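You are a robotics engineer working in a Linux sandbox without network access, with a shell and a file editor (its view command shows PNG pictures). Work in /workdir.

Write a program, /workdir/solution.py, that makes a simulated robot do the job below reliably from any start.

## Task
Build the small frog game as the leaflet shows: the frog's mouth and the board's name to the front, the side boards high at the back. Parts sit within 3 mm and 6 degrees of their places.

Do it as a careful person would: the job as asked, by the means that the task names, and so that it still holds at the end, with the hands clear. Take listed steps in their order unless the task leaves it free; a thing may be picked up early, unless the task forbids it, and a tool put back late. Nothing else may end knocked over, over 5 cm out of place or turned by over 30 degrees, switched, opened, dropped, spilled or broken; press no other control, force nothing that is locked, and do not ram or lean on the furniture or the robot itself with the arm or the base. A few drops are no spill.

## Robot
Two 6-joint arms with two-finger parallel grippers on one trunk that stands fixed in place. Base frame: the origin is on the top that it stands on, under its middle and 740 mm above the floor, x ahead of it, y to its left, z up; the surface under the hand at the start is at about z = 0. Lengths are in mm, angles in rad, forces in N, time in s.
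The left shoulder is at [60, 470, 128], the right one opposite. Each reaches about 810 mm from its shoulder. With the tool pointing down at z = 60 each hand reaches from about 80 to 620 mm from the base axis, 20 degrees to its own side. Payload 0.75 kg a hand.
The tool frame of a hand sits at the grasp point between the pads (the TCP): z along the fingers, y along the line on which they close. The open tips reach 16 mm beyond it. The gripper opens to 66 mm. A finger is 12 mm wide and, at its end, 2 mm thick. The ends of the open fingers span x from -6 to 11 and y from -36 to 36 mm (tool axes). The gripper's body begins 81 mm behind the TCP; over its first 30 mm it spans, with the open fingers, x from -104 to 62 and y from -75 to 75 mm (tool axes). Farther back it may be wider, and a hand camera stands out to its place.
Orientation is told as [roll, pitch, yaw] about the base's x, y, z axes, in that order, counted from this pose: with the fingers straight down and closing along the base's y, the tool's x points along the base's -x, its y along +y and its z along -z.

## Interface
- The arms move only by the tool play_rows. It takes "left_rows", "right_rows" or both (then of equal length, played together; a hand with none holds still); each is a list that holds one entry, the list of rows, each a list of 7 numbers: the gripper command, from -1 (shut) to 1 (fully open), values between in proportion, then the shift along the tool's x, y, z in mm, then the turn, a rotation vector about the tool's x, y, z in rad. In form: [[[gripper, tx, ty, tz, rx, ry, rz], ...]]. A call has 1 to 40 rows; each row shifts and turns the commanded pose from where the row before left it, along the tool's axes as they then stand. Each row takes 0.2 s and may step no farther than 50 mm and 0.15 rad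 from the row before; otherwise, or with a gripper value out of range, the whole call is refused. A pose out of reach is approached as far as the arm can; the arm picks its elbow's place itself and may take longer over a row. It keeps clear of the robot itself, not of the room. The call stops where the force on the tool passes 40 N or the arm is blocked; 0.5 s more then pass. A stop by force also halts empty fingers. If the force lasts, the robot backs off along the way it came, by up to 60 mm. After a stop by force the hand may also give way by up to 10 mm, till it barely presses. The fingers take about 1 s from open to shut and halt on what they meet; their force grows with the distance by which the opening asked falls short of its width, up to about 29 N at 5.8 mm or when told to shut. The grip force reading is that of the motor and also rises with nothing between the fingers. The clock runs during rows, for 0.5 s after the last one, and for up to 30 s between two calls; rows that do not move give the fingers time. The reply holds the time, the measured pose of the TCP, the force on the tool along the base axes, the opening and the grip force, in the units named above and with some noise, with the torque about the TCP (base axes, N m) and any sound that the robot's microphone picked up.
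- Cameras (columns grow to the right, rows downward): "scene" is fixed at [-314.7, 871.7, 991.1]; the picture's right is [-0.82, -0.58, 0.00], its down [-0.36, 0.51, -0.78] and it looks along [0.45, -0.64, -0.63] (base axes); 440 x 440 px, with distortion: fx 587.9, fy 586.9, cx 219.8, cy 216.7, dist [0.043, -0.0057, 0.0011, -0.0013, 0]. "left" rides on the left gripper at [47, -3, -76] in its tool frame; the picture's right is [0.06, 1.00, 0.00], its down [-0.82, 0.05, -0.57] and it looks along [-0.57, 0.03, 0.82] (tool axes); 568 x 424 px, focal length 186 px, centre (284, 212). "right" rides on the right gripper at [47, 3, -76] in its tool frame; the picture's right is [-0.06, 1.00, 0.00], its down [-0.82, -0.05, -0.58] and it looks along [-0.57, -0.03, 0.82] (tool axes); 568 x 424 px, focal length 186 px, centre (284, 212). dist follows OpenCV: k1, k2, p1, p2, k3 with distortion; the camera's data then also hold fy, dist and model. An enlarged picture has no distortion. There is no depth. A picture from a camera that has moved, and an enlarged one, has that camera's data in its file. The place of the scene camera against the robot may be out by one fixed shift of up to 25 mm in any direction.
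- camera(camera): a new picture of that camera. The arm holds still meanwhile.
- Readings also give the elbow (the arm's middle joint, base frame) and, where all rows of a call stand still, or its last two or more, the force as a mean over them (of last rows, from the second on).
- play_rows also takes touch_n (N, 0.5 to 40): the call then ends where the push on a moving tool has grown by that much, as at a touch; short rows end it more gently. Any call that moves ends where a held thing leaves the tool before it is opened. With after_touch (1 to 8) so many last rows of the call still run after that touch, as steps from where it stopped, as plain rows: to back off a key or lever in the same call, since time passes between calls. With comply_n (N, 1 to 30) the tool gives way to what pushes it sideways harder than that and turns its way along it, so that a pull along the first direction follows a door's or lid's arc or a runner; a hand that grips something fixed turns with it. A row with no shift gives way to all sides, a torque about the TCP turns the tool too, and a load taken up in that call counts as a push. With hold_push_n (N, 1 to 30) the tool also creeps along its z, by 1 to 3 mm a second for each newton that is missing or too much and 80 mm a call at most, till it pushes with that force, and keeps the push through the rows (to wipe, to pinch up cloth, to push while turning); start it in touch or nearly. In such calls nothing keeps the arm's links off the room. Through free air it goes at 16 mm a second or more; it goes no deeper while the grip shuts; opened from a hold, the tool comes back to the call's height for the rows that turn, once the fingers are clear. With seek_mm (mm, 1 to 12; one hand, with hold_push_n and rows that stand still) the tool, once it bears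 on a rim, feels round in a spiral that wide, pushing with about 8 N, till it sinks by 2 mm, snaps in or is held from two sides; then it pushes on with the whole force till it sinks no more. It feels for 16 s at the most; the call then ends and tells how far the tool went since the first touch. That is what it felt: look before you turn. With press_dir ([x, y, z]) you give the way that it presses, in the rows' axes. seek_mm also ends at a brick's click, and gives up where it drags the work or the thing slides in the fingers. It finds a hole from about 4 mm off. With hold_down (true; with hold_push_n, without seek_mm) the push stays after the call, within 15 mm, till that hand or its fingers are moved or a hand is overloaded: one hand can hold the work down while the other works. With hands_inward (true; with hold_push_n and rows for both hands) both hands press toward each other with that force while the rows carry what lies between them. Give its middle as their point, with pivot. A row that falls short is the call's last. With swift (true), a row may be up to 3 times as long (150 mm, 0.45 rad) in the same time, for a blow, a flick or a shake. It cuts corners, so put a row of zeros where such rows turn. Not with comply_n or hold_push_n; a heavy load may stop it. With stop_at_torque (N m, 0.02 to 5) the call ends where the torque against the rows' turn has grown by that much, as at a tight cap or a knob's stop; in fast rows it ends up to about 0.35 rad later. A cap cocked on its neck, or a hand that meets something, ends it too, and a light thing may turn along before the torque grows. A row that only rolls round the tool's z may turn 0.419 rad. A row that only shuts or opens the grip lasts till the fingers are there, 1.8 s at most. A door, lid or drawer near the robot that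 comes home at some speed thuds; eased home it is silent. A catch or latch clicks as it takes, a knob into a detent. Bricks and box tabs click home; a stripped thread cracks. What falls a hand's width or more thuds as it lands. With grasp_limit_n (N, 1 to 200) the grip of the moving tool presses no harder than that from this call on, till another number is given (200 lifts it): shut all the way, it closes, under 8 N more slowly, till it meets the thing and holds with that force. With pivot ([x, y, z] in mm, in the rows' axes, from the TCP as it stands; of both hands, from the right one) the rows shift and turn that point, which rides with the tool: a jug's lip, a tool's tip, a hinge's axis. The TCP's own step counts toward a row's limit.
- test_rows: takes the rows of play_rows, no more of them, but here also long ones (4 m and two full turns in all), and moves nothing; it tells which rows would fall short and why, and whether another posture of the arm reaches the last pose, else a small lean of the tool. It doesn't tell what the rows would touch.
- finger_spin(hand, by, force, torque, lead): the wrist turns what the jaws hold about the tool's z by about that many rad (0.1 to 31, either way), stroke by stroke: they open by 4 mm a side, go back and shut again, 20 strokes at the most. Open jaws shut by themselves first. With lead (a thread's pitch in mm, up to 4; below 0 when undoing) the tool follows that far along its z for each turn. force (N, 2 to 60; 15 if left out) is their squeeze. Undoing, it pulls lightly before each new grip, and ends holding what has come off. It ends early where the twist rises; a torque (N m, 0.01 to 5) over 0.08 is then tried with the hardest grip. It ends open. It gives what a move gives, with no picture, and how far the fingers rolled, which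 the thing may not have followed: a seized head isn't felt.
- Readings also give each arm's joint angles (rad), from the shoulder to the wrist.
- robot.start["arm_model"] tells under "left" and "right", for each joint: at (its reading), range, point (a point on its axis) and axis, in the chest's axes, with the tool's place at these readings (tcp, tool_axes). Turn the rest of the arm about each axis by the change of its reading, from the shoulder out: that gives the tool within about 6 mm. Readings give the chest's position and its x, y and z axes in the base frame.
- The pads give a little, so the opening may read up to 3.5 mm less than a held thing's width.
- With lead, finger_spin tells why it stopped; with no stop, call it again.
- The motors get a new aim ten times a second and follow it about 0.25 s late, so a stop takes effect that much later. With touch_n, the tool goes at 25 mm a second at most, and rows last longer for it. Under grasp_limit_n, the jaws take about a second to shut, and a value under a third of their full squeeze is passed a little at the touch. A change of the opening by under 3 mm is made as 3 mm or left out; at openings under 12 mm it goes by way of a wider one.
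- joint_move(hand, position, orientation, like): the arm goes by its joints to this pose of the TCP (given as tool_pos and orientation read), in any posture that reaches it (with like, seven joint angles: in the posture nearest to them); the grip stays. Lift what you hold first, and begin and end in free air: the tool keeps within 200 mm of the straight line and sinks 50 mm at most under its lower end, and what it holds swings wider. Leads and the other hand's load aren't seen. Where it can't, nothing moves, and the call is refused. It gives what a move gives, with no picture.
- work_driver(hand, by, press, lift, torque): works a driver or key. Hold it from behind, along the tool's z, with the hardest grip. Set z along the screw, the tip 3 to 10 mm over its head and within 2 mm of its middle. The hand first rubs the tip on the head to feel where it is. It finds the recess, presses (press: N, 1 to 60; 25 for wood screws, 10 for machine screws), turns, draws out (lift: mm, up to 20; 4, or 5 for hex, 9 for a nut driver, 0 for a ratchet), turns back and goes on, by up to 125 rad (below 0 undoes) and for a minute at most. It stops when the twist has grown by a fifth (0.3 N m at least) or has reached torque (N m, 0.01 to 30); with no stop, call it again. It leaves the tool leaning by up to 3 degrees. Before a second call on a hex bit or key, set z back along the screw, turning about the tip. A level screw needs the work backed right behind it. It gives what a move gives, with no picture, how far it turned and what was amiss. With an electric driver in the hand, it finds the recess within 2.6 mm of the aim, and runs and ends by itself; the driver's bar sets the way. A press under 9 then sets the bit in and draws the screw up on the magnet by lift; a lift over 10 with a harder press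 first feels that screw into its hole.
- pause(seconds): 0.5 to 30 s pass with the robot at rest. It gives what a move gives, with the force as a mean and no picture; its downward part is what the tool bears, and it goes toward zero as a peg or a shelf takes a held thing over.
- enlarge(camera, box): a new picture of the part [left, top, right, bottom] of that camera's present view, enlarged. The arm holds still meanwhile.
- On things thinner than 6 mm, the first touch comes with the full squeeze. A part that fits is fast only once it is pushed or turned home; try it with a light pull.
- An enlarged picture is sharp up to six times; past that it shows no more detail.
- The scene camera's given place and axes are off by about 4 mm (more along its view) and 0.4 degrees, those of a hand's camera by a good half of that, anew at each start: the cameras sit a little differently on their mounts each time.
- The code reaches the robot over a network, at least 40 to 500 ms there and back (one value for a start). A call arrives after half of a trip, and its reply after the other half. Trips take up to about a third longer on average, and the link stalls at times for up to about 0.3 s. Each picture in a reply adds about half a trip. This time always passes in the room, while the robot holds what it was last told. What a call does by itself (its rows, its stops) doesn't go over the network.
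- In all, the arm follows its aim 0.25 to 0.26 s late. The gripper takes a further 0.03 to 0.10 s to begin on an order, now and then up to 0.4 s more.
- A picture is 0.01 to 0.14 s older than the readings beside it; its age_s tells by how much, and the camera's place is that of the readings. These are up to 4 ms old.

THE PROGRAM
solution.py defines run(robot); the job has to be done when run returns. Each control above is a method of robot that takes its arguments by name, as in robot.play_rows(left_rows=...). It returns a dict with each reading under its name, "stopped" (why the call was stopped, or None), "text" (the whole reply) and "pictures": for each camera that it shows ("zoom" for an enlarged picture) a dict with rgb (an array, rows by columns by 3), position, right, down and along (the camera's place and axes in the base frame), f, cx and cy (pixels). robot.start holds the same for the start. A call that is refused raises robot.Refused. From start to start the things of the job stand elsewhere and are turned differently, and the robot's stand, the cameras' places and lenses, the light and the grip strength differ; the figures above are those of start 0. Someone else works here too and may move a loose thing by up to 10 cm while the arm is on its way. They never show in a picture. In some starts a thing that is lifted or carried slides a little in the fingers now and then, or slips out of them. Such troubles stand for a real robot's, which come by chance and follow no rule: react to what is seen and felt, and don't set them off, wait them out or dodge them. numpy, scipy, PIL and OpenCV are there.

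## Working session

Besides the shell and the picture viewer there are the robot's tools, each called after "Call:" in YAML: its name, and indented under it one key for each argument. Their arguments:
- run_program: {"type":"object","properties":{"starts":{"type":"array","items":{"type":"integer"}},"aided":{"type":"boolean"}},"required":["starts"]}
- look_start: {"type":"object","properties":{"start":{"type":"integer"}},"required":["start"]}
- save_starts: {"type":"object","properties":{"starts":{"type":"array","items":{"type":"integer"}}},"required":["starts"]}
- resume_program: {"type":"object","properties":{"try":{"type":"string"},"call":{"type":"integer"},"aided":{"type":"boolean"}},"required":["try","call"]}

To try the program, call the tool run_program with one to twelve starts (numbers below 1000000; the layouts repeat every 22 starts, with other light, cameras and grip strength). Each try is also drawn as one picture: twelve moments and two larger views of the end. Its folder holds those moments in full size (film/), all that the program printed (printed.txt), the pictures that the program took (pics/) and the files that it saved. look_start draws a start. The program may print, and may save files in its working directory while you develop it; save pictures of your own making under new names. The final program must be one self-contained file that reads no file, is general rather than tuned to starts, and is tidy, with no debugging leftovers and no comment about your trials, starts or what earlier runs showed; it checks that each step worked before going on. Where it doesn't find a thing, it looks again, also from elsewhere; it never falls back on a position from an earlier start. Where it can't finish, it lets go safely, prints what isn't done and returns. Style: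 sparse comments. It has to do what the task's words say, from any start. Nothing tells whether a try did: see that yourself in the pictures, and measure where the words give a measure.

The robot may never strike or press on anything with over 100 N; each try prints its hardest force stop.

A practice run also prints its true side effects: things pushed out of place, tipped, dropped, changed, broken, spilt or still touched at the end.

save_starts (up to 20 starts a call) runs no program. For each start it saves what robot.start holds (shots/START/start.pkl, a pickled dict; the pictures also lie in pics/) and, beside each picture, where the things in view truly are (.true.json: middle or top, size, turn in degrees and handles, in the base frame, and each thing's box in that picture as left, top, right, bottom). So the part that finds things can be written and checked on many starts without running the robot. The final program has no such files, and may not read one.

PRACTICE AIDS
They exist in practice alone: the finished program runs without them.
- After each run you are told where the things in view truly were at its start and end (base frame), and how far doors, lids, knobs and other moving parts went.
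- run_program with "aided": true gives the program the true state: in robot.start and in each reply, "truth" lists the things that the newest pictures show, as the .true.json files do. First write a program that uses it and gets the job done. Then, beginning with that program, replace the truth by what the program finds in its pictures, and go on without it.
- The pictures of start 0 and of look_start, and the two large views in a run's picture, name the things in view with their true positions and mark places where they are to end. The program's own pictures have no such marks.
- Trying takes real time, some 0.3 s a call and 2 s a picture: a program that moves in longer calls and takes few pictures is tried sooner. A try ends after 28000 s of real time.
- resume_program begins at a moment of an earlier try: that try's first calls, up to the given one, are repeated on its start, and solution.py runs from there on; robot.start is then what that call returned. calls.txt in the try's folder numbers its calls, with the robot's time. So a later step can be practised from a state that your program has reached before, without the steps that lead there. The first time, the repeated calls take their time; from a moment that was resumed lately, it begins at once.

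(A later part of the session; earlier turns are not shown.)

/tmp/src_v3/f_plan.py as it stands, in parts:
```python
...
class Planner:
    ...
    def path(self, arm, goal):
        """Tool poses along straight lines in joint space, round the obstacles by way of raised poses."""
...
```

```bash
cd /workdir; cmp solution.py /tmp/final_v3.py && echo same; cat > /tmp/end54.txt <<'E'
frog game box middle [350.0, 27.0, 44.0], turned -89.0 degrees; grooved corner post middle [466.0, 172.0, 105.0], turned 91.0 degrees; grooved corner post middle [471.0, -114.0, 105.0], turned -176.0 degrees; grooved corner post middle [230.0, 167.0, 105.0], turned 0.0 degrees; grooved corner post middle [235.0, -119.0, 105.0], turned -1.0 degrees; green name board middle [468.0, 29.0, 124.0], turned -89.0 degrees; red side board middle [349.0, 169.0, 104.0], turned 1.0 degrees; red side board middle [352.0, -117.0, 104.0], turned 1.0 degrees; green iron frog middle [359.0, 27.0, 100.0], turned -89.0 degrees; black mill stand middle [285.0, 25.0, 92.0], turned 91.0 degrees; brass paddle wheel middle [284.0, 26.0, 103.0], turned -89.0 degrees; black iron bridge middle [289.0, 118.0, 89.0], turned -88.0 degrees; black iron bridge middle [292.0, -65.0, 89.0], turned -89.0 degrees
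frog game box middle [247.0, 74.0, 44.0], turned -83.0 degrees; grooved corner post middle [380.0, -55.0, 105.0], turned -173.0 degrees; grooved corner post middle [146.0, -83.0, 105.0], turned -85.0 degrees; grooved corner post middle [347.0, 229.0, 105.0], turned -82.0 degrees; grooved corner post middle [112.0, 201.0, 105.0], turned -174.0 degrees; green name board middle [364.0, 86.0, 124.0], turned -84.0 degrees; red side board middle [230.0, 214.0, 104.0], turned 7.0 degrees; red side board middle [264.0, -69.0, 104.0], turned 7.0 degrees; green iron frog middle [255.0, 75.0, 100.0], turned -83.0 degrees; black mill stand middle [182.0, 66.0, 92.0], turned -83.0 degrees; brass paddle wheel middle [181.0, 64.0, 103.0], turned -84.0 degrees; black iron bridge middle [176.0, 157.0, 89.0], turned 97.0 degrees; black iron bridge middle [198.0, -24.0, 89.0], turned -83.0 degrees
frog game box middle [315.0, 30.0, 44.0], turned -87.0 degrees; grooved corner post middle [205.0, -118.0, 105.0], turned -87.0 degrees; grooved corner post middle [426.0, 179.0, 105.0], turned -177.0 degrees; grooved corner post middle [190.0, 167.0, 105.0], turned -88.0 degrees; grooved corner post middle [440.0, -106.0, 105.0], turned 3.0 degrees; green name board middle [433.0, 36.0, 124.0], turned -87.0 degrees; red side board middle [322.0, -111.0, 104.0], turned 3.0 degrees; red side board middle [309.0, 173.0, 104.0], turned 3.0 degrees; green iron frog middle [324.0, 31.0, 100.0], turned -87.0 degrees; black mill stand middle [249.0, 28.0, 92.0], turned 93.0 degrees; brass paddle wheel middle [249.0, 28.0, 103.0], turned -87.0 degrees; black iron bridge middle [251.0, 120.0, 89.0], turned 93.0 degrees; black iron bridge middle [260.0, -64.0, 89.0], turned 93.0 degrees
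frog game box middle [226.0, 53.0, 44.0], turned 3.0 degrees; grooved corner post middle [363.0, 178.0, 105.0], turned -177.0 degrees; grooved corner post middle [89.0, -71.0, 105.0], turned -87.0 degrees; grooved corner post middle [78.0, 165.0, 105.0], turned 3.0 degrees; grooved corner post middle [375.0, -57.0, 105.0], turned -178.0 degrees; green name board middle [220.0, 171.0, 124.0], turned 3.0 degrees; red side board middle [369.0, 61.0, 104.0], turned 93.0 degrees; red side board middle [84.0, 48.0, 104.0], turned 93.0 degrees; green iron frog middle [225.0, 62.0, 100.0], turned 3.0 degrees; black mill stand middle [229.0, -12.0, 92.0], turned 3.0 degrees; brass paddle wheel middle [229.0, -13.0, 103.0], turned -177.0 degrees; black iron bridge middle [322.0, -2.0, 89.0], turned -177.0 degrees; black iron bridge middle [137.0, -11.0, 89.0], turned 2.0 degrees
frog game box middle [325.0, 11.0, 44.0], turned -88.0 degrees; grooved corner post middle [439.0, 157.0, 105.0], turned 5.0 degrees; grooved corner post middle [212.0, -135.0, 105.0], turned -178.0 degrees; grooved corner post middle [203.0, 150.0, 105.0], turned 92.0 degrees; grooved corner post middle [447.0, -129.0, 105.0], turned 2.0 degrees; green name board middle [443.0, 14.0, 124.0], turned -89.0 degrees; red side board middle [330.0, -131.0, 104.0], turned 2.0 degrees; red side board middle [320.0, 152.0, 104.0], turned 2.0 degrees; green iron frog middle [334.0, 11.0, 100.0], turned -88.0 degrees; black mill stand middle [260.0, 9.0, 92.0], turned 92.0 degrees; brass paddle wheel middle [259.0, 9.0, 103.0], turned 92.0 degrees; black iron bridge middle [268.0, -83.0, 89.0], turned 91.0 degrees; black iron bridge middle [262.0, 101.0, 89.0], turned 92.0 degrees
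frog game box middle [272.0, 42.0, 44.0], turned -85.0 degrees; grooved corner post middle [403.0, -90.0, 105.0], turned 6.0 degrees; grooved corner post middle [142.0, 174.0, 105.0], turned -173.0 degrees; grooved corner post middle [377.0, 195.0, 105.0], turned 3.0 degrees; grooved corner post middle [168.0, -111.0, 105.0], turned -177.0 degrees; green name board middle [389.0, 53.0, 124.0], turned -85.0 degrees; red side board middle [285.0, -101.0, 104.0], turned 5.0 degrees; red side board middle [260.0, 185.0, 104.0], turned 5.0 degrees; green iron frog middle [280.0, 42.0, 100.0], turned -85.0 degrees; black mill stand middle [207.0, 36.0, 92.0], turned 96.0 degrees; brass paddle wheel middle [207.0, 36.0, 103.0], turned 96.0 degrees; black iron bridge middle [221.0, -56.0, 89.0], turned 95.0 degrees; black iron bridge middle [204.0, 128.0, 89.0], turned -85.0 degrees
frog game box middle [357.0, 25.0, 44.0], turned -92.0 degrees; grooved corner post middle [245.0, 173.0, 105.0], turned 86.0 degrees; grooved corner post middle [481.0, 163.0, 105.0], turned -1.0 degrees; grooved corner post middle [469.0, -122.0, 105.0], turned -3.0 degrees; grooved corner post middle [233.0, -112.0, 105.0], turned 89.0 degrees; green name board middle [475.0, 20.0, 124.0], turned -92.0 degrees; red side board middle [351.0, -116.0, 104.0], turned -2.0 degrees; red side board middle [364.0, 167.0, 104.0], turned -2.0 degrees; green iron frog middle [365.0, 25.0, 100.0], turned -92.0 degrees; black mill stand middle [292.0, 28.0, 92.0], turned -92.0 degrees; brass paddle wheel middle [293.0, 28.0, 103.0], turned -92.0 degrees; black iron bridge middle [293.0, -64.0, 89.0], turned -93.0 degrees; black iron bridge middle [300.0, 119.0, 89.0], turned 88.0 degrees
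frog game box middle [333.0, 31.0, 44.0], turned -92.0 degrees; grooved corner post middle [445.0, -116.0, 105.0], turned -2.0 degrees; grooved corner post middle [209.0, -107.0, 105.0], turned -92.0 degrees; grooved corner post middle [220.0, 178.0, 105.0], turned 176.0 degrees; grooved corner post middle [456.0, 169.0, 105.0], turned 179.0 degrees; green name board middle [451.0, 26.0, 124.0], turned -92.0 degrees; red side board middle [326.0, -111.0, 104.0], turned -2.0 degrees; red side board middle [339.0, 173.0, 104.0], turned -2.0 degrees; green iron frog middle [341.0, 31.0, 100.0], turned -92.0 degrees; black mill stand middle [267.0, 33.0, 92.0], turned -92.0 degrees; brass paddle wheel middle [267.0, 33.0, 103.0], turned -92.0 degrees; black iron bridge middle [269.0, -58.0, 89.0], turned -92.0 degrees; black iron bridge middle [276.0, 125.0, 89.0], turned -92.0 degrees
frog game box middle [350.0, 28.0, 44.0], turned -89.0 degrees; grooved corner post middle [466.0, 173.0, 105.0], turned -179.0 degrees; grooved corner post middle [470.0, -113.0, 105.0], turned 177.0 degrees; grooved corner post middle [230.0, 169.0, 105.0], turned 0.0 degrees; grooved corner post middle [234.0, -116.0, 105.0], turned -178.0 degrees; green name board middle [468.0, 30.0, 124.0], turned -89.0 degrees; red side board middle [349.0, 172.0, 104.0], turned 1.0 degrees; red side board middle [351.0, -113.0, 104.0], turned 1.0 degrees; green iron frog middle [357.0, 28.0, 100.0], turned -89.0 degrees; black mill stand middle [284.0, 28.0, 92.0], turned 91.0 degrees; brass paddle wheel middle [284.0, 27.0, 103.0], turned -89.0 degrees; black iron bridge middle [289.0, 120.0, 89.0], turned -89.0 degrees; black iron bridge middle [292.0, -65.0, 89.0], turned -89.0 degrees
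frog game box middle [318.0, 60.0, 44.0], turned 87.0 degrees; grooved corner post middle [193.0, -78.0, 105.0], turned 88.0 degrees; grooved corner post middle [207.0, 208.0, 105.0], turned -2.0 degrees; grooved corner post middle [429.0, -89.0, 105.0], turned -95.0 degrees; grooved corner post middle [442.0, 197.0, 105.0], turned 83.0 degrees; green name board middle [208.0, 64.0, 124.0], turned 84.0 degrees; red side board middle [324.0, 266.0, 14.0], turned 174.0 degrees; red side board middle [311.0, -83.0, 104.0], turned 178.0 degrees; green iron frog middle [309.0, 60.0, 100.0], turned 88.0 degrees; black mill stand middle [382.0, 56.0, 92.0], turned 88.0 degrees; brass paddle wheel middle [383.0, 56.0, 103.0], turned -92.0 degrees; black iron bridge middle [373.0, -35.0, 89.0], turned 87.0 degrees; black iron bridge middle [381.0, 148.0, 89.0], turned 87.0 degrees
frog game box middle [345.0, -36.0, 44.0], turned -93.0 degrees; grooved corner post middle [456.0, -186.0, 105.0], turned 177.0 degrees; grooved corner post middle [220.0, -172.0, 105.0], turned -90.0 degrees; grooved corner post middle [471.0, 100.0, 105.0], turned 177.0 degrees; grooved corner post middle [236.0, 113.0, 105.0], turned -96.0 degrees; green name board middle [463.0, -44.0, 124.0], turned -93.0 degrees; red side board middle [338.0, -178.0, 104.0], turned -3.0 degrees; red side board middle [354.0, 106.0, 104.0], turned -3.0 degrees; green iron frog middle [354.0, -36.0, 100.0], turned -93.0 degrees; black mill stand middle [280.0, -32.0, 92.0], turned -93.0 degrees; brass paddle wheel middle [280.0, -33.0, 103.0], turned -93.0 degrees; black iron bridge middle [280.0, -124.0, 89.0], turned 87.0 degrees; black iron bridge middle [291.0, 59.0, 89.0], turned 86.0 degrees
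frog game box middle [343.0, 7.0, 44.0], turned -86.0 degrees; grooved corner post middle [470.0, -127.0, 105.0], turned -176.0 degrees; grooved corner post middle [451.0, 157.0, 105.0], turned 6.0 degrees; grooved corner post middle [234.0, -144.0, 105.0], turned 4.0 degrees; grooved corner post middle [216.0, 141.0, 105.0], turned -176.0 degrees; green name board middle [460.0, 14.0, 124.0], turned -86.0 degrees; red side board middle [351.0, -136.0, 104.0], turned 4.0 degrees; red side board middle [333.0, 148.0, 104.0], turned 4.0 degrees; green iron frog middle [351.0, 8.0, 100.0], turned -86.0 degrees; black mill stand middle [278.0, 3.0, 92.0], turned -86.0 degrees; brass paddle wheel middle [277.0, 3.0, 103.0], turned -86.0 degrees; black iron bridge middle [276.0, 94.0, 89.0], turned 94.0 degrees; black iron bridge middle [289.0, -89.0, 89.0], turned 93.0 degrees
E
python dev/check.py < /tmp/end54.txt | paste <(echo 99 88 100 107 111 113 118 120 121 124 125 128 | tr ' ' '\n') -
```

```text
same
99	12 parts; worst shift frog 2.0; yaw post 3; tilt post 0 | po0.5 po0.5 po1.0 po1.1 na0.1 si1.8 si1.1 fr2.0 st0.9 wh1.0 br0.6 br1.1
88	12 parts; worst shift wheel 2.6; yaw post -2; tilt post 0 | po2.1 po1.5 po1.4 po0.7 na2.4 si2.0 si1.1 fr1.1 st0.5 wh2.6 br1.0 br0.9
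100	12 parts; worst shift frog 2.1; yaw post -1; tilt post 0 | po1.0 po0.6 po0.5 po0.7 na0.2 si1.9 si1.5 fr2.1 st1.8 wh1.8 br1.5 br1.0
107	12 parts; worst shift side 2.6; yaw post -1; tilt post 0 | po0.5 po1.4 po1.9 po0.4 na0.2 si0.6 si2.6 fr2.1 st0.4 wh1.2 br1.0 br0.8
111	12 parts; worst shift frog 2.0; yaw post 3; tilt post 0 | po1.5 po1.0 po0.9 po1.5 na1.1 si0.9 si1.9 fr2.0 st0.3 wh1.1 br0.3 br0.2
113	12 parts; worst shift bridge 1.4; yaw post 2; tilt post 0 | po1.0 po0.2 po0.3 po1.1 na0.9 si0.8 si0.7 fr1.2 st0.4 wh0.4 br1.4 br0.5
118	12 parts; worst shift side 2.2; yaw post -2; tilt post 0 | po1.3 po1.3 po0.9 po2.1 na0.9 si2.2 si2.2 fr1.0 st0.7 wh1.2 br1.2 br0.3
120	12 parts; worst shift side 2.2; yaw post -2; tilt post 0 | po0.9 po1.3 po0.1 po0.8 na0.9 si2.2 si1.4 fr1.0 st1.1 wh1.1 br1.2 br0.3
121	12 parts; worst shift side 2.5; yaw post -4; tilt post 0 | po0.5 po0.5 po0.5 po1.2 na0.1 si1.8 si2.5 fr0.1 st1.5 wh1.0 br1.2 br0.4
124	12 parts; worst shift side 110.0; yaw post -4; tilt post 0 | po1.4 po1.2 po0.6 po1.4 na8.1 si110.0 si0.5 fr2.0 st1.1 wh0.6 br0.1 br1.9
125	12 parts; worst shift frog 2.0; yaw post 3; tilt post 0 | po1.2 po0.7 po0.9 po1.4 na1.8 si0.9 si1.7 fr2.0 st0.6 wh0.4 br0.8 br1.1
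128	12 parts; worst shift side 2.0; yaw post 2; tilt post 0 | po0.8 po0.9 po1.3 po0.8 na1.4 si2.0 si1.7 fr1.1 st0.6 wh1.3 br0.9 br0.6
```

View /workdir/runs/054_start124/film.png

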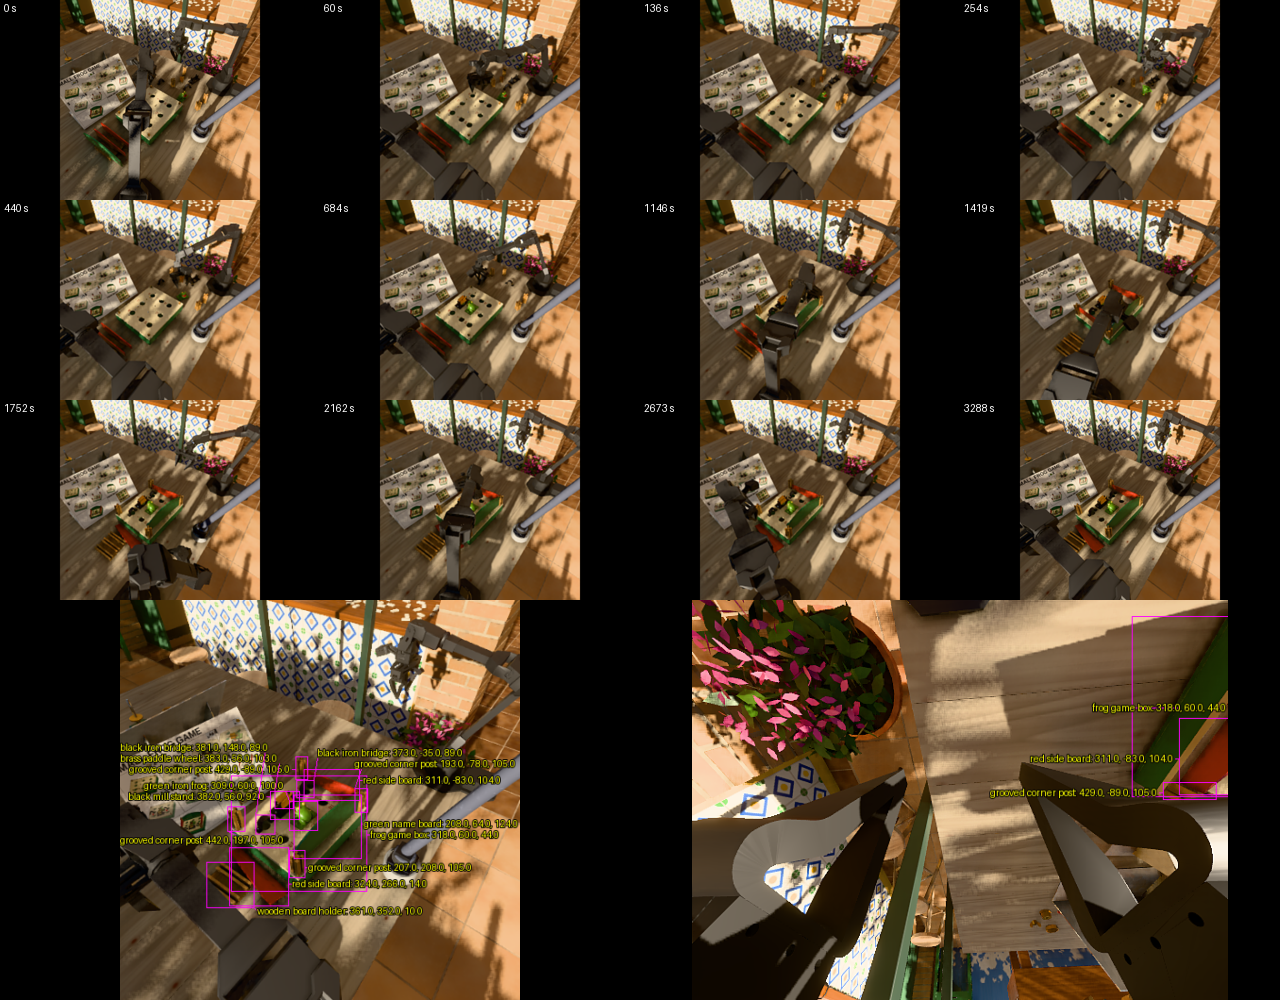

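```bash
cd /workdir; cat src/g_sight.py; ls runs/054_start124/pics | sed -n '1,6p'; ls runs/054_start124/pics | wc -l
```

```text
# ---------------------------------------------------------------- sighting

STANDING = spread(30, 30, 1.5, 0.012, 0.012, 0.3)
SLOTTED = spread(3, 10, 1.5, 0.012, 0.012, 0.05)
FALLEN = spread(30, 30, 4, 0.15, 0.15, 0.3)
SEATED = spread(4, 4, 5, 0.08, 0.08, 0.1)
GROOVED = spread(1, 1, 2, 0.01, 0.03, 0.01)
HELD = spread(8, 1.5, 8, 0.025, 0.12, 0.025)
UNTURNED = spread(8, 1.5, 8, 0.025, 0.005, 0.025)
TWISTED = spread(8, 8, 8, 0.15, 0.15, 0.05)
HALF_TURN = flat(0, 0, 0, np.pi)


def resting(T):
    """The doubt about a part that rests at T, in its own axes."""
    into = adjoint(pose(T[:3, :3].T))
    return into @ (STANDING if lean_of(T) < 0.03 else FALLEN) @ into.T


def right_way_up(views, kind, fit, others, margin):
    """A post looks much the same turned end over end; takes that pose if it fits better by the margin."""
    if kind is not POST:
        return fit
    T = fit.T @ pivoted(np.eye(4), turn(EY * np.pi), kind.shape.middle)
    other = refine(views, kind.shape, T, resting(T), others, (3, 2, 2), T)
    return other if other.share > fit.share + margin else fit


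def shows_face(view, T):
    return abs(unit(apply(inverse(T), view.T[:3, 3]) - (0, 0, 50))[1]) > 0.17


def lettered(view, T, others):
    """The name board's pose, turned round if need be so that the lettering is on its -y face; None if unseen."""
    eye = apply(inverse(T), view.T[:3, 3])
    face = apply(T, block(np.linspace(-80, 80, 33), [3 * np.sign(eye[1])], np.linspace(52, 74, 12)))
    seen = view.sees(face, others).reshape(33, 12)
    redness = sample(view.hues, view.project(face).reshape(33, 12, 2))[..., 1]
    strokes = np.abs(np.diff(redness, axis=0))[seen[1:] & seen[:-1]]
    if len(strokes) < 180 or not shows_face(view, T):
        return None
    gold = np.percentile(strokes, 70) > -0.17 * np.percentile(redness[seen], 20)
    return T if gold == (eye[1] < 0) else T @ HALF_TURN


class Watcher(Planner):
    """Moves the cameras about and measures the poses of things that are roughly known."""

    def travel(self, arm, goal):
        if arm.adrift:
            arm.anchor()
        arm.follow(self.path(arm, goal))
        self.box.leave(arm)
        if np.linalg.norm(difference(arm.T, goal)[:3]) > 25:
            raise Unreachable(f"the {arm.side} arm fell short")

    def visit(self, arm, goal):
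        """Goes to a viewpoint if there is one and a way to it."""
        try:
            if goal is not None:
                self.travel(arm, goal)
        except Unreachable:
            return False
        return goal is not None

    def rest(self, arm):
        if np.linalg.norm(difference(arm.T, arm.home)[:3]) > 30:
            self.travel(arm, arm.home)

    def blockers(self, subject, arm, margin=0):
        """What may hide the subject from this arm's camera, or from any other, with the margin to give it."""
        things = [(t.kind.bulk, t.T, margin + (t.kind not in (BOX, HOLDER))) for t in self.known(subject)]
        for each in self.arms:
            things += [each.in_view()] if each is arm else [(shape, T, margin + 3) for shape, T in each.bodies()]
        return things + [(shape, T, margin + 3) for shape, T in self.fixed]

    def sight_box(self, arm):
        """Measures the box against the arm; returns the picture, or None if the box isn't where it was."""
        view, doubt, T = arm.look(), self.box.doubt(arm), self.box.T
        sigma = np.sqrt(np.diag(doubt))
        guesses = [T]
        if sigma[3:].max() > 0.012:
            guesses = [pivoted(shifted(T, dz * EZ), turn(view.T[:3, 2] * a), view.T[:3, 3])
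                       for a in (0, 0.04, -0.04, 0.08, -0.08) for dz in (0, 8, -8)]
        others = self.blockers(next(t for t in self.things if t.kind is BOX), arm)
        fit = search([view], BOX.shape, guesses, 9 * doubt + spread(2, 2, 2, 0.015, 0.015, 0.015), [others],
                     min(8 + 3 * sigma[:3].max(), 65), keep=4 if len(guesses) == 1 else 8, grain=1.5)
        if fit.share < (0.55 if fit.count > 30 else 0.85) or fit.count < 12:
            return None
        seen = inverse(view.T) @ fit.T
        if not self.box.update(arm, seen, fit.cov):
            self.box.put_box(T)
            if not self.box.update(arm, seen, fit.cov):
                return None
        return View(view.rgb, view.f, view.centre, arm.T @ arm.lens())

    def sight(self, arms, part, rounds, reach):
        """The best fit from these rounds of guesses, each with its doubt; a good one ends the search."""
        shape, best = part.kind.shape, Fit(part.T)
        views = [arm.look_at(apply(part.T, shape.corners), reach + 12).of_kind(part.kind) for arm in arms]
        others = [self.blockers(part, arm) for arm in arms]
        for guesses, doubt in rounds:
            fit = search(views, shape, guesses, doubt, others, reach, keep=4 if len(guesses) < 9 else 9)
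            best = max(best, fit, key=lambda f: f.merit)
            if best.share > {BRIDGE: 0.85, NAME: 0.8, SIDE: 0.8}.get(part.kind, 0.68):
                break
        if best.count < 20 or views[0].fill(part.kind, best.T, others[0]) < 0.15:
            return Fit(part.T)
        if part.kind is NAME and best.share > 0.6 and (T := lettered(views[0], best.T, others[0])) is not None:
            best.T = T
        return right_way_up(views, part.kind, best, others, 0.08)

    def sight_standing(self, arm, part):
        """Measures a part before it's taken. A board shows only its edge then, which tells little but its side."""
        T, slotted = part.T, part.kind in BOARDS and not part.fallen
        turns = [(0, 0.03, -0.03) * 3] if slotted else [(0, 0.12, -0.12), (0.25, -0.25, 0.4, -0.4)]
        rounds = [([pivoted(T, turn(EZ * a), apply(T, part.kind.shape.middle)) for a in each],
                   SLOTTED if slotted else resting(T)) for each in turns]
        fit = self.sight([arm], part, rounds, 10 if slotted else 16)
        seen = fit.share > {SIDE: 0.7, NAME: 0.5}.get(part.kind, 0.55)
        if seen:
            part.put(fit.T, part.carrier)
        return seen

    def sight_held(self, watcher, part):
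        """Measures the part in the hand; it may have slid between the fingers, or turned about their line."""
        holder, board = part.carrier, part.kind in BOARDS
        pitch = np.clip(4 / part.kind.shape.radius, 0.03, 0.1)
        turns = sorted(pitch * np.arange(-int(0.85 / pitch), int(0.85 / pitch) + 1), key=abs)
        down = holder.T[:3, :3] @ unit(holder.T[2, :3] * (-1, 0, -1))
        rounds = [[shifted(holder.T @ pose(turn(EY * a)) @ part.local, down * slide) for slide in slides for a in turns]
                  for slides in ((0,), (10, 20, 30, -10))]
        rounds += [[T @ HALF_TURN for T in rounds[0]]] if part.kind is SIDE else []
        into = adjoint(inverse(part.local))
        rounds = [(guesses, into @ HELD @ into.T) for guesses in rounds]
        if part.kind is BRIDGE:
            # Its arch looks much the same when turned, so a turn has to show clearly.
            rounds.insert(0, ([part.T], into @ UNTURNED @ into.T))
        if not board:
            middle = apply(part.T, part.kind.shape.middle)
            rounds.append(([shifted(pivoted(part.T, holder.T[:3, :3] @ turn((roll, a, 0)) @ holder.T[:3, :3].T, middle),
                                    down * slide)
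                            for slide in (0, 10) for a in (0, 0.25, -0.25) for roll in (0.2, -0.2, 0.45, -0.45, 0.7, -0.7)],
                           into @ TWISTED @ into.T))
        fit = self.sight(list(dict.fromkeys([watcher, holder])), part, rounds, 25 if board else 18)
        seen = fit.share > (0.6 if board else 0.5)
        if seen:
            part.put(fit.T, holder)
        return seen

    def tipped(self, watcher, board):
        """Tells whether an end of the held board has caught on something and stayed behind."""
        before = board.local
        if self.sight_held(watcher, board) and abs(board.T[2, 0]) > 0.1:
            return True
        board.local = before
        return False

    def face(self, arm, board):
        """Takes the arm's camera to where it sees a board's face, from above the box if it can."""
        T = board.T
        inward = T[:3, 1] * np.sign(T[:3, 1] @ (self.box.T - T)[:3, 3])

        def wish(R):
            across = R @ AIM @ inward
            return 6 * abs(abs(across) - 0.8) + 0.5 * (across > 0) + 3 * (1 - abs(R[:, 1] @ T[:3, 0]))

        goal = self.viewpoint(arm, apply(T, (0, 0, 25)), 270, wish, board)
        if goal is None:
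            raise Trouble("no view of the board")
        self.travel(arm, goal)

    def calibrate(self, arm):
        """Sights the box from several sides and with the hand rolled, to learn the arm's errors."""
        side, sightings = np.sign(arm.shoulder[1]), []
        for roll, tilt, distance in ((0.9, 0, 250), (2.2, 0.2, 200), (-0.5, 0.35, 200), (1.2, 0.6, 230)):
            outward = unit((self.box.T[:3, 3] - arm.shoulder) * (1, 1, 0))
            wish = turn(np.cross(outward, EZ) * tilt) @ turn(-EZ * side * roll) @ DOWN
            target = self.box.T[:3, 3] - 30 * outward
            goal = self.viewpoint(arm, target + 2 * EZ, distance,
                                  lambda R: 3 - np.trace(wish.T @ R) + 4 * max((R @ arm.mount[:3, 2])[2] + 0.7, 0))
            if self.visit(arm, goal) and (view := self.sight_box(arm)):
                sightings.append((view, self.blockers(None, arm)))
        self.rest(arm)
        if len(sightings) < 2:
            raise Trouble(f"the {arm.side} camera doesn't make out the box")
        return sightings
000_left.json
000_left.png
000_right.json
000_right.png
000_scene.json
000_scene.png
824
```

```bash
cd /workdir; python - <<'P'
import glob,re,os
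R='runs/054_start124'
calls=[l.split() for l in open(R+'/calls.txt')]
pics=sorted(glob.glob(R+'/pics/*.png'),key=lambda p:int(os.path.basename(p).split('_')[0]))[3:]
shots=[c for c in calls if c[3] in('camera','enlarge')]
print(len(pics),len(shots))
print(' | '.join(f'{c[0]}:{c[1]}:{os.path.basename(p)[:-4]}' for c,p in zip(shots,pics) if 1000<float(c[1])<1480))
P
```

```text
409 409
444:1011.2:490_right | 445:1011.8:491_zoom | 447:1019.8:493_zoom | 454:1032.7:501_right | 455:1033.3:502_zoom | 457:1035.7:504_right | 458:1036.2:505_zoom | 469:1059.1:516_right | 470:1059.7:517_zoom | 473:1066.2:520_zoom | 481:1090.5:529_right | 482:1091.0:530_left | 483:1091.7:531_zoom | 484:1092.1:532_left | 486:1095.0:534_left | 487:1095.5:535_zoom | 488:1095.9:536_left | 496:1113.7:544_zoom | 497:1114.1:545_left | 504:1130.0:552_right | 505:1130.6:553_zoom | 508:1152.1:557_zoom | 517:1173.9:566_zoom | 518:1174.4:567_left | 530:1206.5:580_left | 531:1207.1:581_right | 532:1207.6:582_zoom | 533:1208.1:583_right | 535:1210.9:585_right | 536:1211.4:586_zoom | 537:1211.8:587_right | 543:1226.8:593_zoom | 544:1227.3:594_right | 551:1242.6:601_left | 552:1243.1:602_zoom | 555:1252.4:605_zoom | 563:1274.8:614_right | 564:1275.3:615_left | 565:1275.9:616_zoom | 566:1276.4:617_left | 568:1279.1:619_left | 569:1279.7:620_zoom | 570:1280.1:621_left | 577:1296.5:628_zoom | 578:1296.9:629_left | 585:1312.4:636_right | 586:1313.0:637_zoom | 590:1329.3:641_left | 591:1330.0:642_zoom | 593:1332.9:644_left | 594:1333.5:645_zoom | 597:1347.9:649_right | 598:1348.5:650_zoom | 601:1364.4:653_left | 602:1365.0:654_zoom | 605:1377.2:657_right | 606:1377.7:658_zoom | 609:1387.7:661_left | 610:1388.2:662_zoom | 612:1394.4:664_left | 613:1395.0:665_zoom | 615:1397.9:667_left | 616:1398.5:668_zoom | 618:1403.2:670_left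 | 619:1403.8:671_zoom | 625:1418.1:677_left | 626:1418.6:678_zoom | 634:1434.0:687_left | 635:1434.6:688_zoom | 638:1438.4:691_left | 639:1438.9:692_zoom | 644:1445.5:697_left | 645:1446.1:698_zoom | 648:1449.8:701_left | 649:1450.4:702_zoom | 654:1457.5:707_left | 655:1458.0:708_zoom | 660:1469.0:713_left | 661:1469.5:714_zoom | 663:1471.9:716_left | 664:1472.4:717_zoom
```

```bash
cd /workdir; cat > /tmp/mont.py <<'P'
import sys,glob,cv2,numpy as np
R,cols,w=sys.argv[1],int(sys.argv[2]),int(sys.argv[3]); ims=[]
for n in sys.argv[4:]:
    im=cv2.imread(glob.glob(f'{R}/pics/{n}_*.png')[0]); h=w*3//4; k=min(w/im.shape[1],h/im.shape[0])
    im=cv2.resize(im,None,fx=k,fy=k,interpolation=cv2.INTER_AREA); im=(255*(im/255.)**.7).astype(np.uint8)
    c=np.zeros((h,w,3),np.uint8); c[:im.shape[0],:im.shape[1]]=im[:h,:w]; cv2.putText(c,n,(4,18),0,.6,(255,255,255),2); ims.append(c)
ims+=[ims[0]*0]*(-len(ims)%cols)
cv2.imwrite('/tmp/mont.png',np.vstack([np.hstack(ims[i:i+cols]) for i in range(0,len(ims),cols)]))
P
python /tmp/mont.py runs/054_start124 3 520 535 544 553 586 593 602 620 628 637
```

```text
(no output)
```

View /tmp/mont.png

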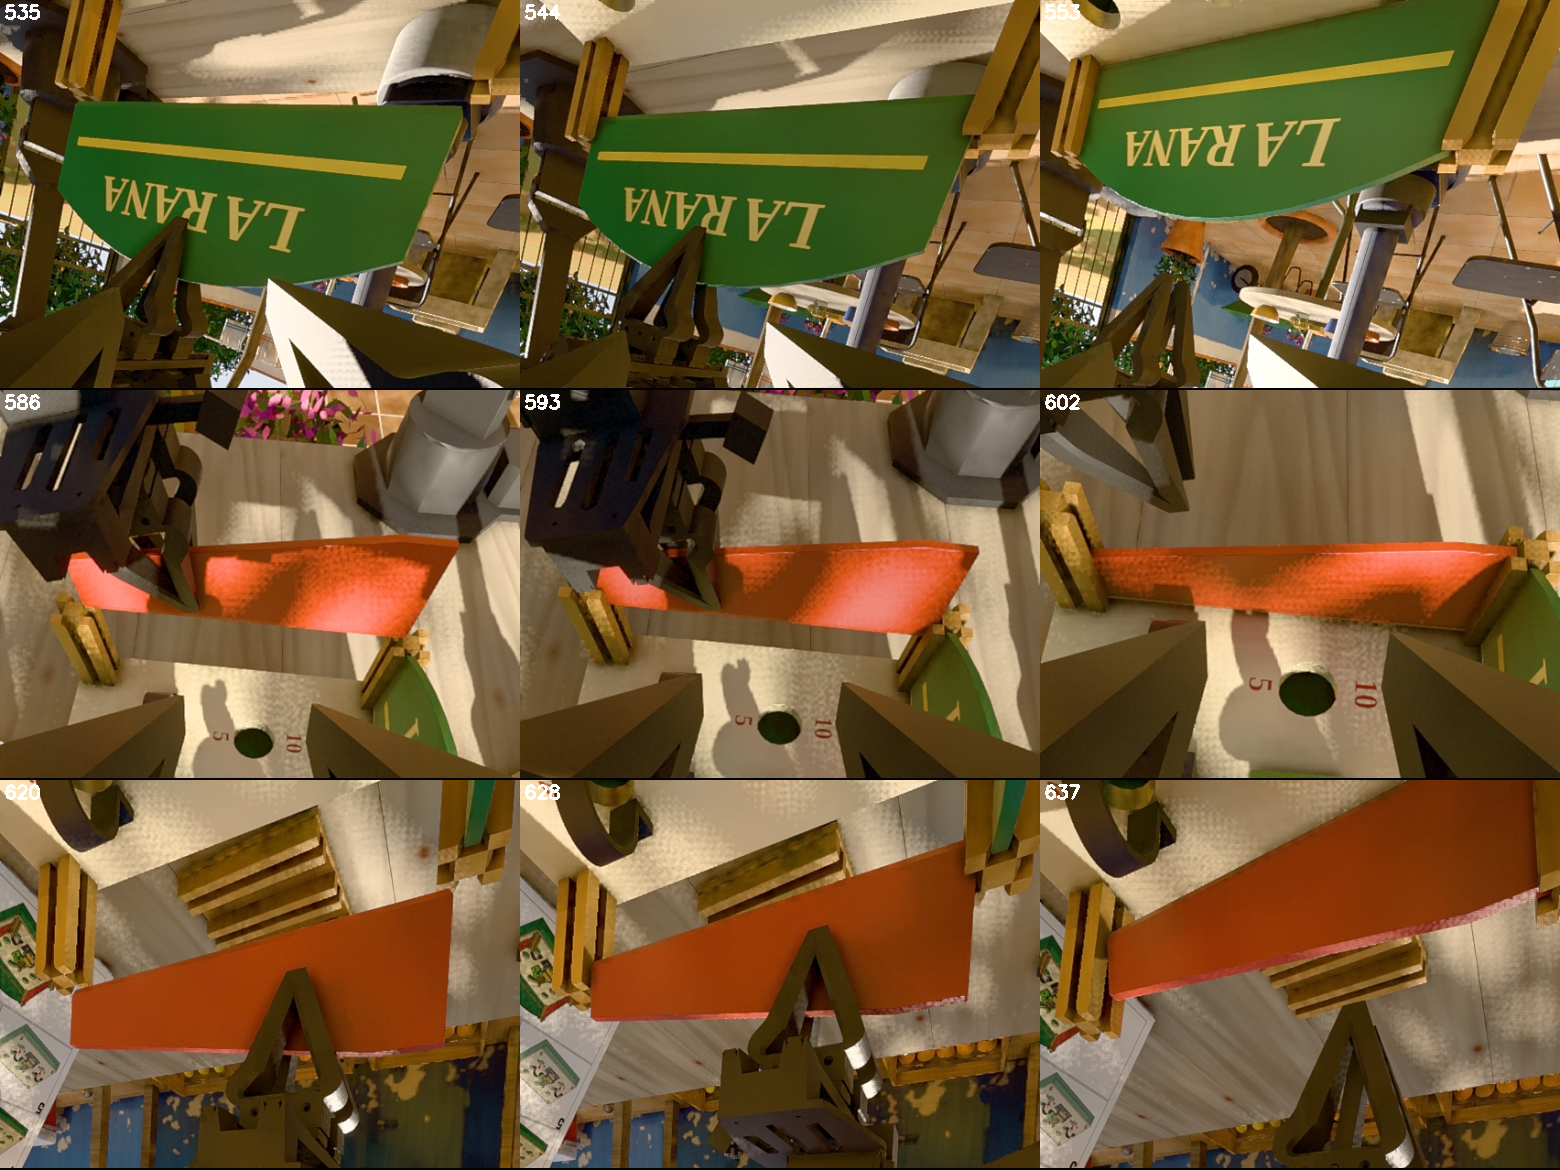

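```bash
cd /workdir; python /tmp/mont.py runs/054_start124 3 520 552 614 615 636 641 642 644 649 650 653 657; awk '$1>=555 && $1<=590' runs/054_start124/calls.txt | tr '\n' ';'; head -c 900 runs/054_start124/pics/620_zoom.json
```

```text
555 1252.4 s enlarge;556 1253.1 s test_rows;557 1254.5 s play_rows;558 1256.8 s play_rows;559 1258.2 s play_rows;560 1261.0 s play_rows;561 1269.5 s play_rows;562 1274.5 s play_rows;563 1274.8 s camera;564 1275.3 s camera;565 1275.9 s enlarge;566 1276.4 s camera;567 1278.8 s play_rows;568 1279.1 s camera;569 1279.7 s enlarge;570 1280.1 s camera;571 1281.0 s test_rows;572 1282.2 s play_rows;573 1283.4 s play_rows;574 1289.0 s play_rows;575 1294.6 s play_rows;576 1296.2 s play_rows;577 1296.5 s enlarge;578 1296.9 s camera;579 1300.0 s play_rows;580 1305.5 s play_rows;581 1306.9 s play_rows;582 1308.2 s play_rows;583 1309.4 s play_rows;584 1312.0 s play_rows;585 1312.4 s camera;586 1313.0 s enlarge;587 1318.4 s play_rows;588 1327.4 s play_rows;589 1329.0 s play_rows;590 1329.3 s camera;{"position": [211.6, -5.1, 311.9], "right": [-0.8714, 0.481, -0.097], "down": [-0.0813, 0.0535, 0.9952], "along": [0.4839, 0.8751, -0.0075], "f": 471.8, "cx": 234.5, "cy": 518.4, "age_s": 0.046}
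```

View /tmp/mont.png

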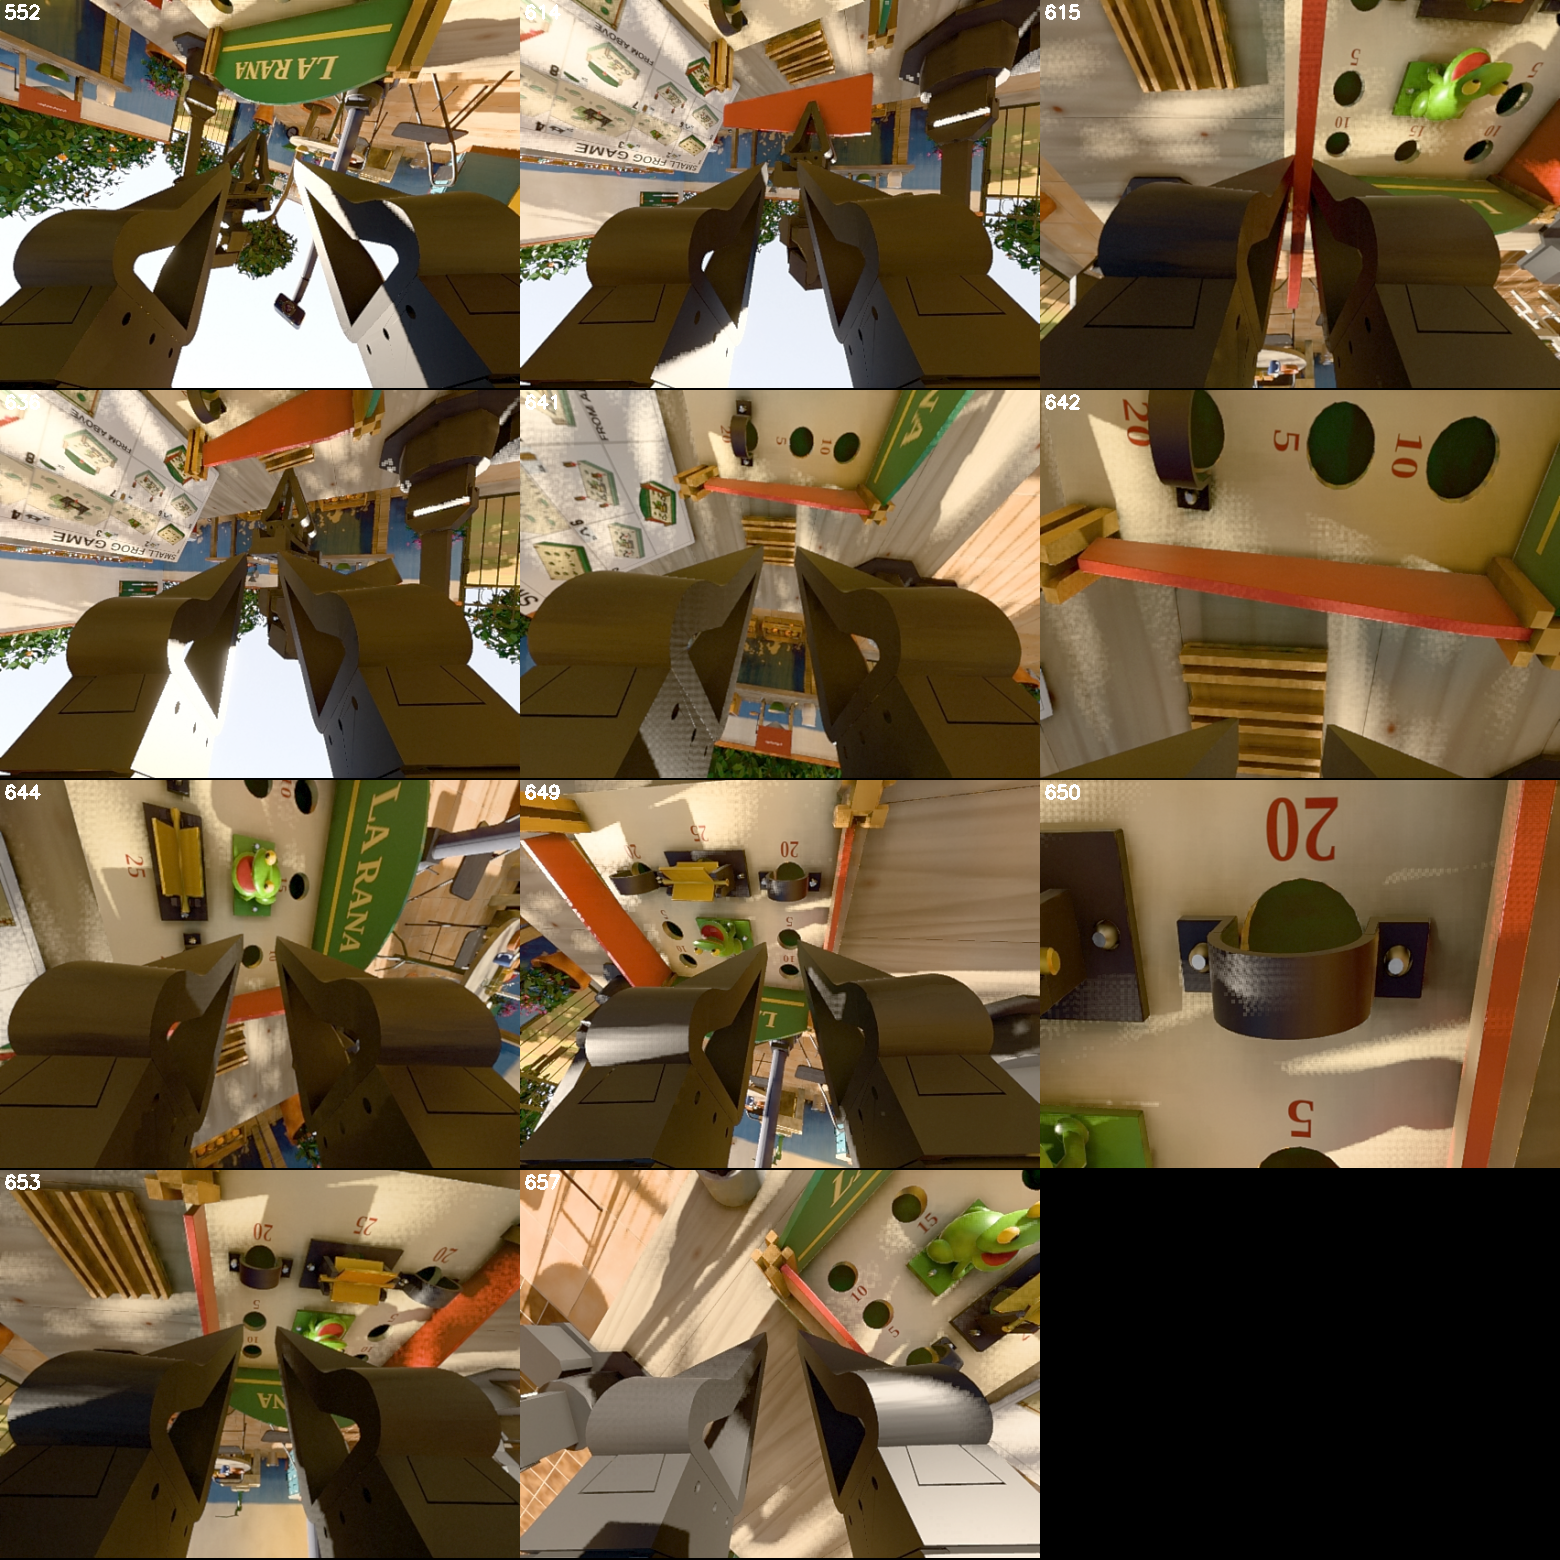

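```bash
cd /workdir; python - <<'P'
import glob,re,os
R='runs/054_start124'
calls=[l.split() for l in open(R+'/calls.txt')]
pics=sorted(glob.glob(R+'/pics/*.png'),key=lambda p:int(os.path.basename(p).split('_')[0]))[3:]
shots=[c for c in calls if c[3] in('camera','enlarge')]
print(' | '.join(f'{c[0]}:{c[1]}:{os.path.basename(p)[:-4]}' for c,p in zip(shots,pics) if 1400<float(c[1])<1760))
P
python /tmp/mont.py runs/054_start124 4 390 661 662 664 667 670 671 677 678 687 688 691 697 701 707 713 716
```

```text
618:1403.2:670_left | 619:1403.8:671_zoom | 625:1418.1:677_left | 626:1418.6:678_zoom | 634:1434.0:687_left | 635:1434.6:688_zoom | 638:1438.4:691_left | 639:1438.9:692_zoom | 644:1445.5:697_left | 645:1446.1:698_zoom | 648:1449.8:701_left | 649:1450.4:702_zoom | 654:1457.5:707_left | 655:1458.0:708_zoom | 660:1469.0:713_left | 661:1469.5:714_zoom | 663:1471.9:716_left | 664:1472.4:717_zoom | 673:1493.2:726_left | 674:1493.7:727_zoom | 681:1507.3:735_left | 682:1507.9:736_zoom | 687:1518.2:741_left | 688:1518.8:742_zoom | 690:1521.1:744_left | 691:1521.7:745_zoom | 700:1536.8:754_left | 701:1537.3:755_zoom | 708:1551.3:762_left | 709:1551.8:763_zoom | 714:1556.9:768_left | 715:1557.5:769_zoom | 717:1560.0:771_left | 718:1560.6:772_zoom | 732:1600.4:787_left | 733:1600.9:788_zoom | 735:1603.7:790_left | 736:1604.3:791_zoom | 739:1613.0:794_right | 740:1613.5:795_zoom | 743:1625.3:798_left | 744:1625.9:799_zoom | 747:1638.8:802_right | 748:1639.4:803_zoom | 750:1646.1:805_left | 751:1646.7:806_zoom | 753:1656.1:808_left | 754:1656.7:809_zoom | 760:1666.7:816_zoom | 763:1687.1:819_zoom | 765:1692.8:821_zoom | 767:1703.0:823_zoom | 770:1719.0:826_zoom | 772:1735.6:828_zoom | 774:1752.2:831_zoom
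```

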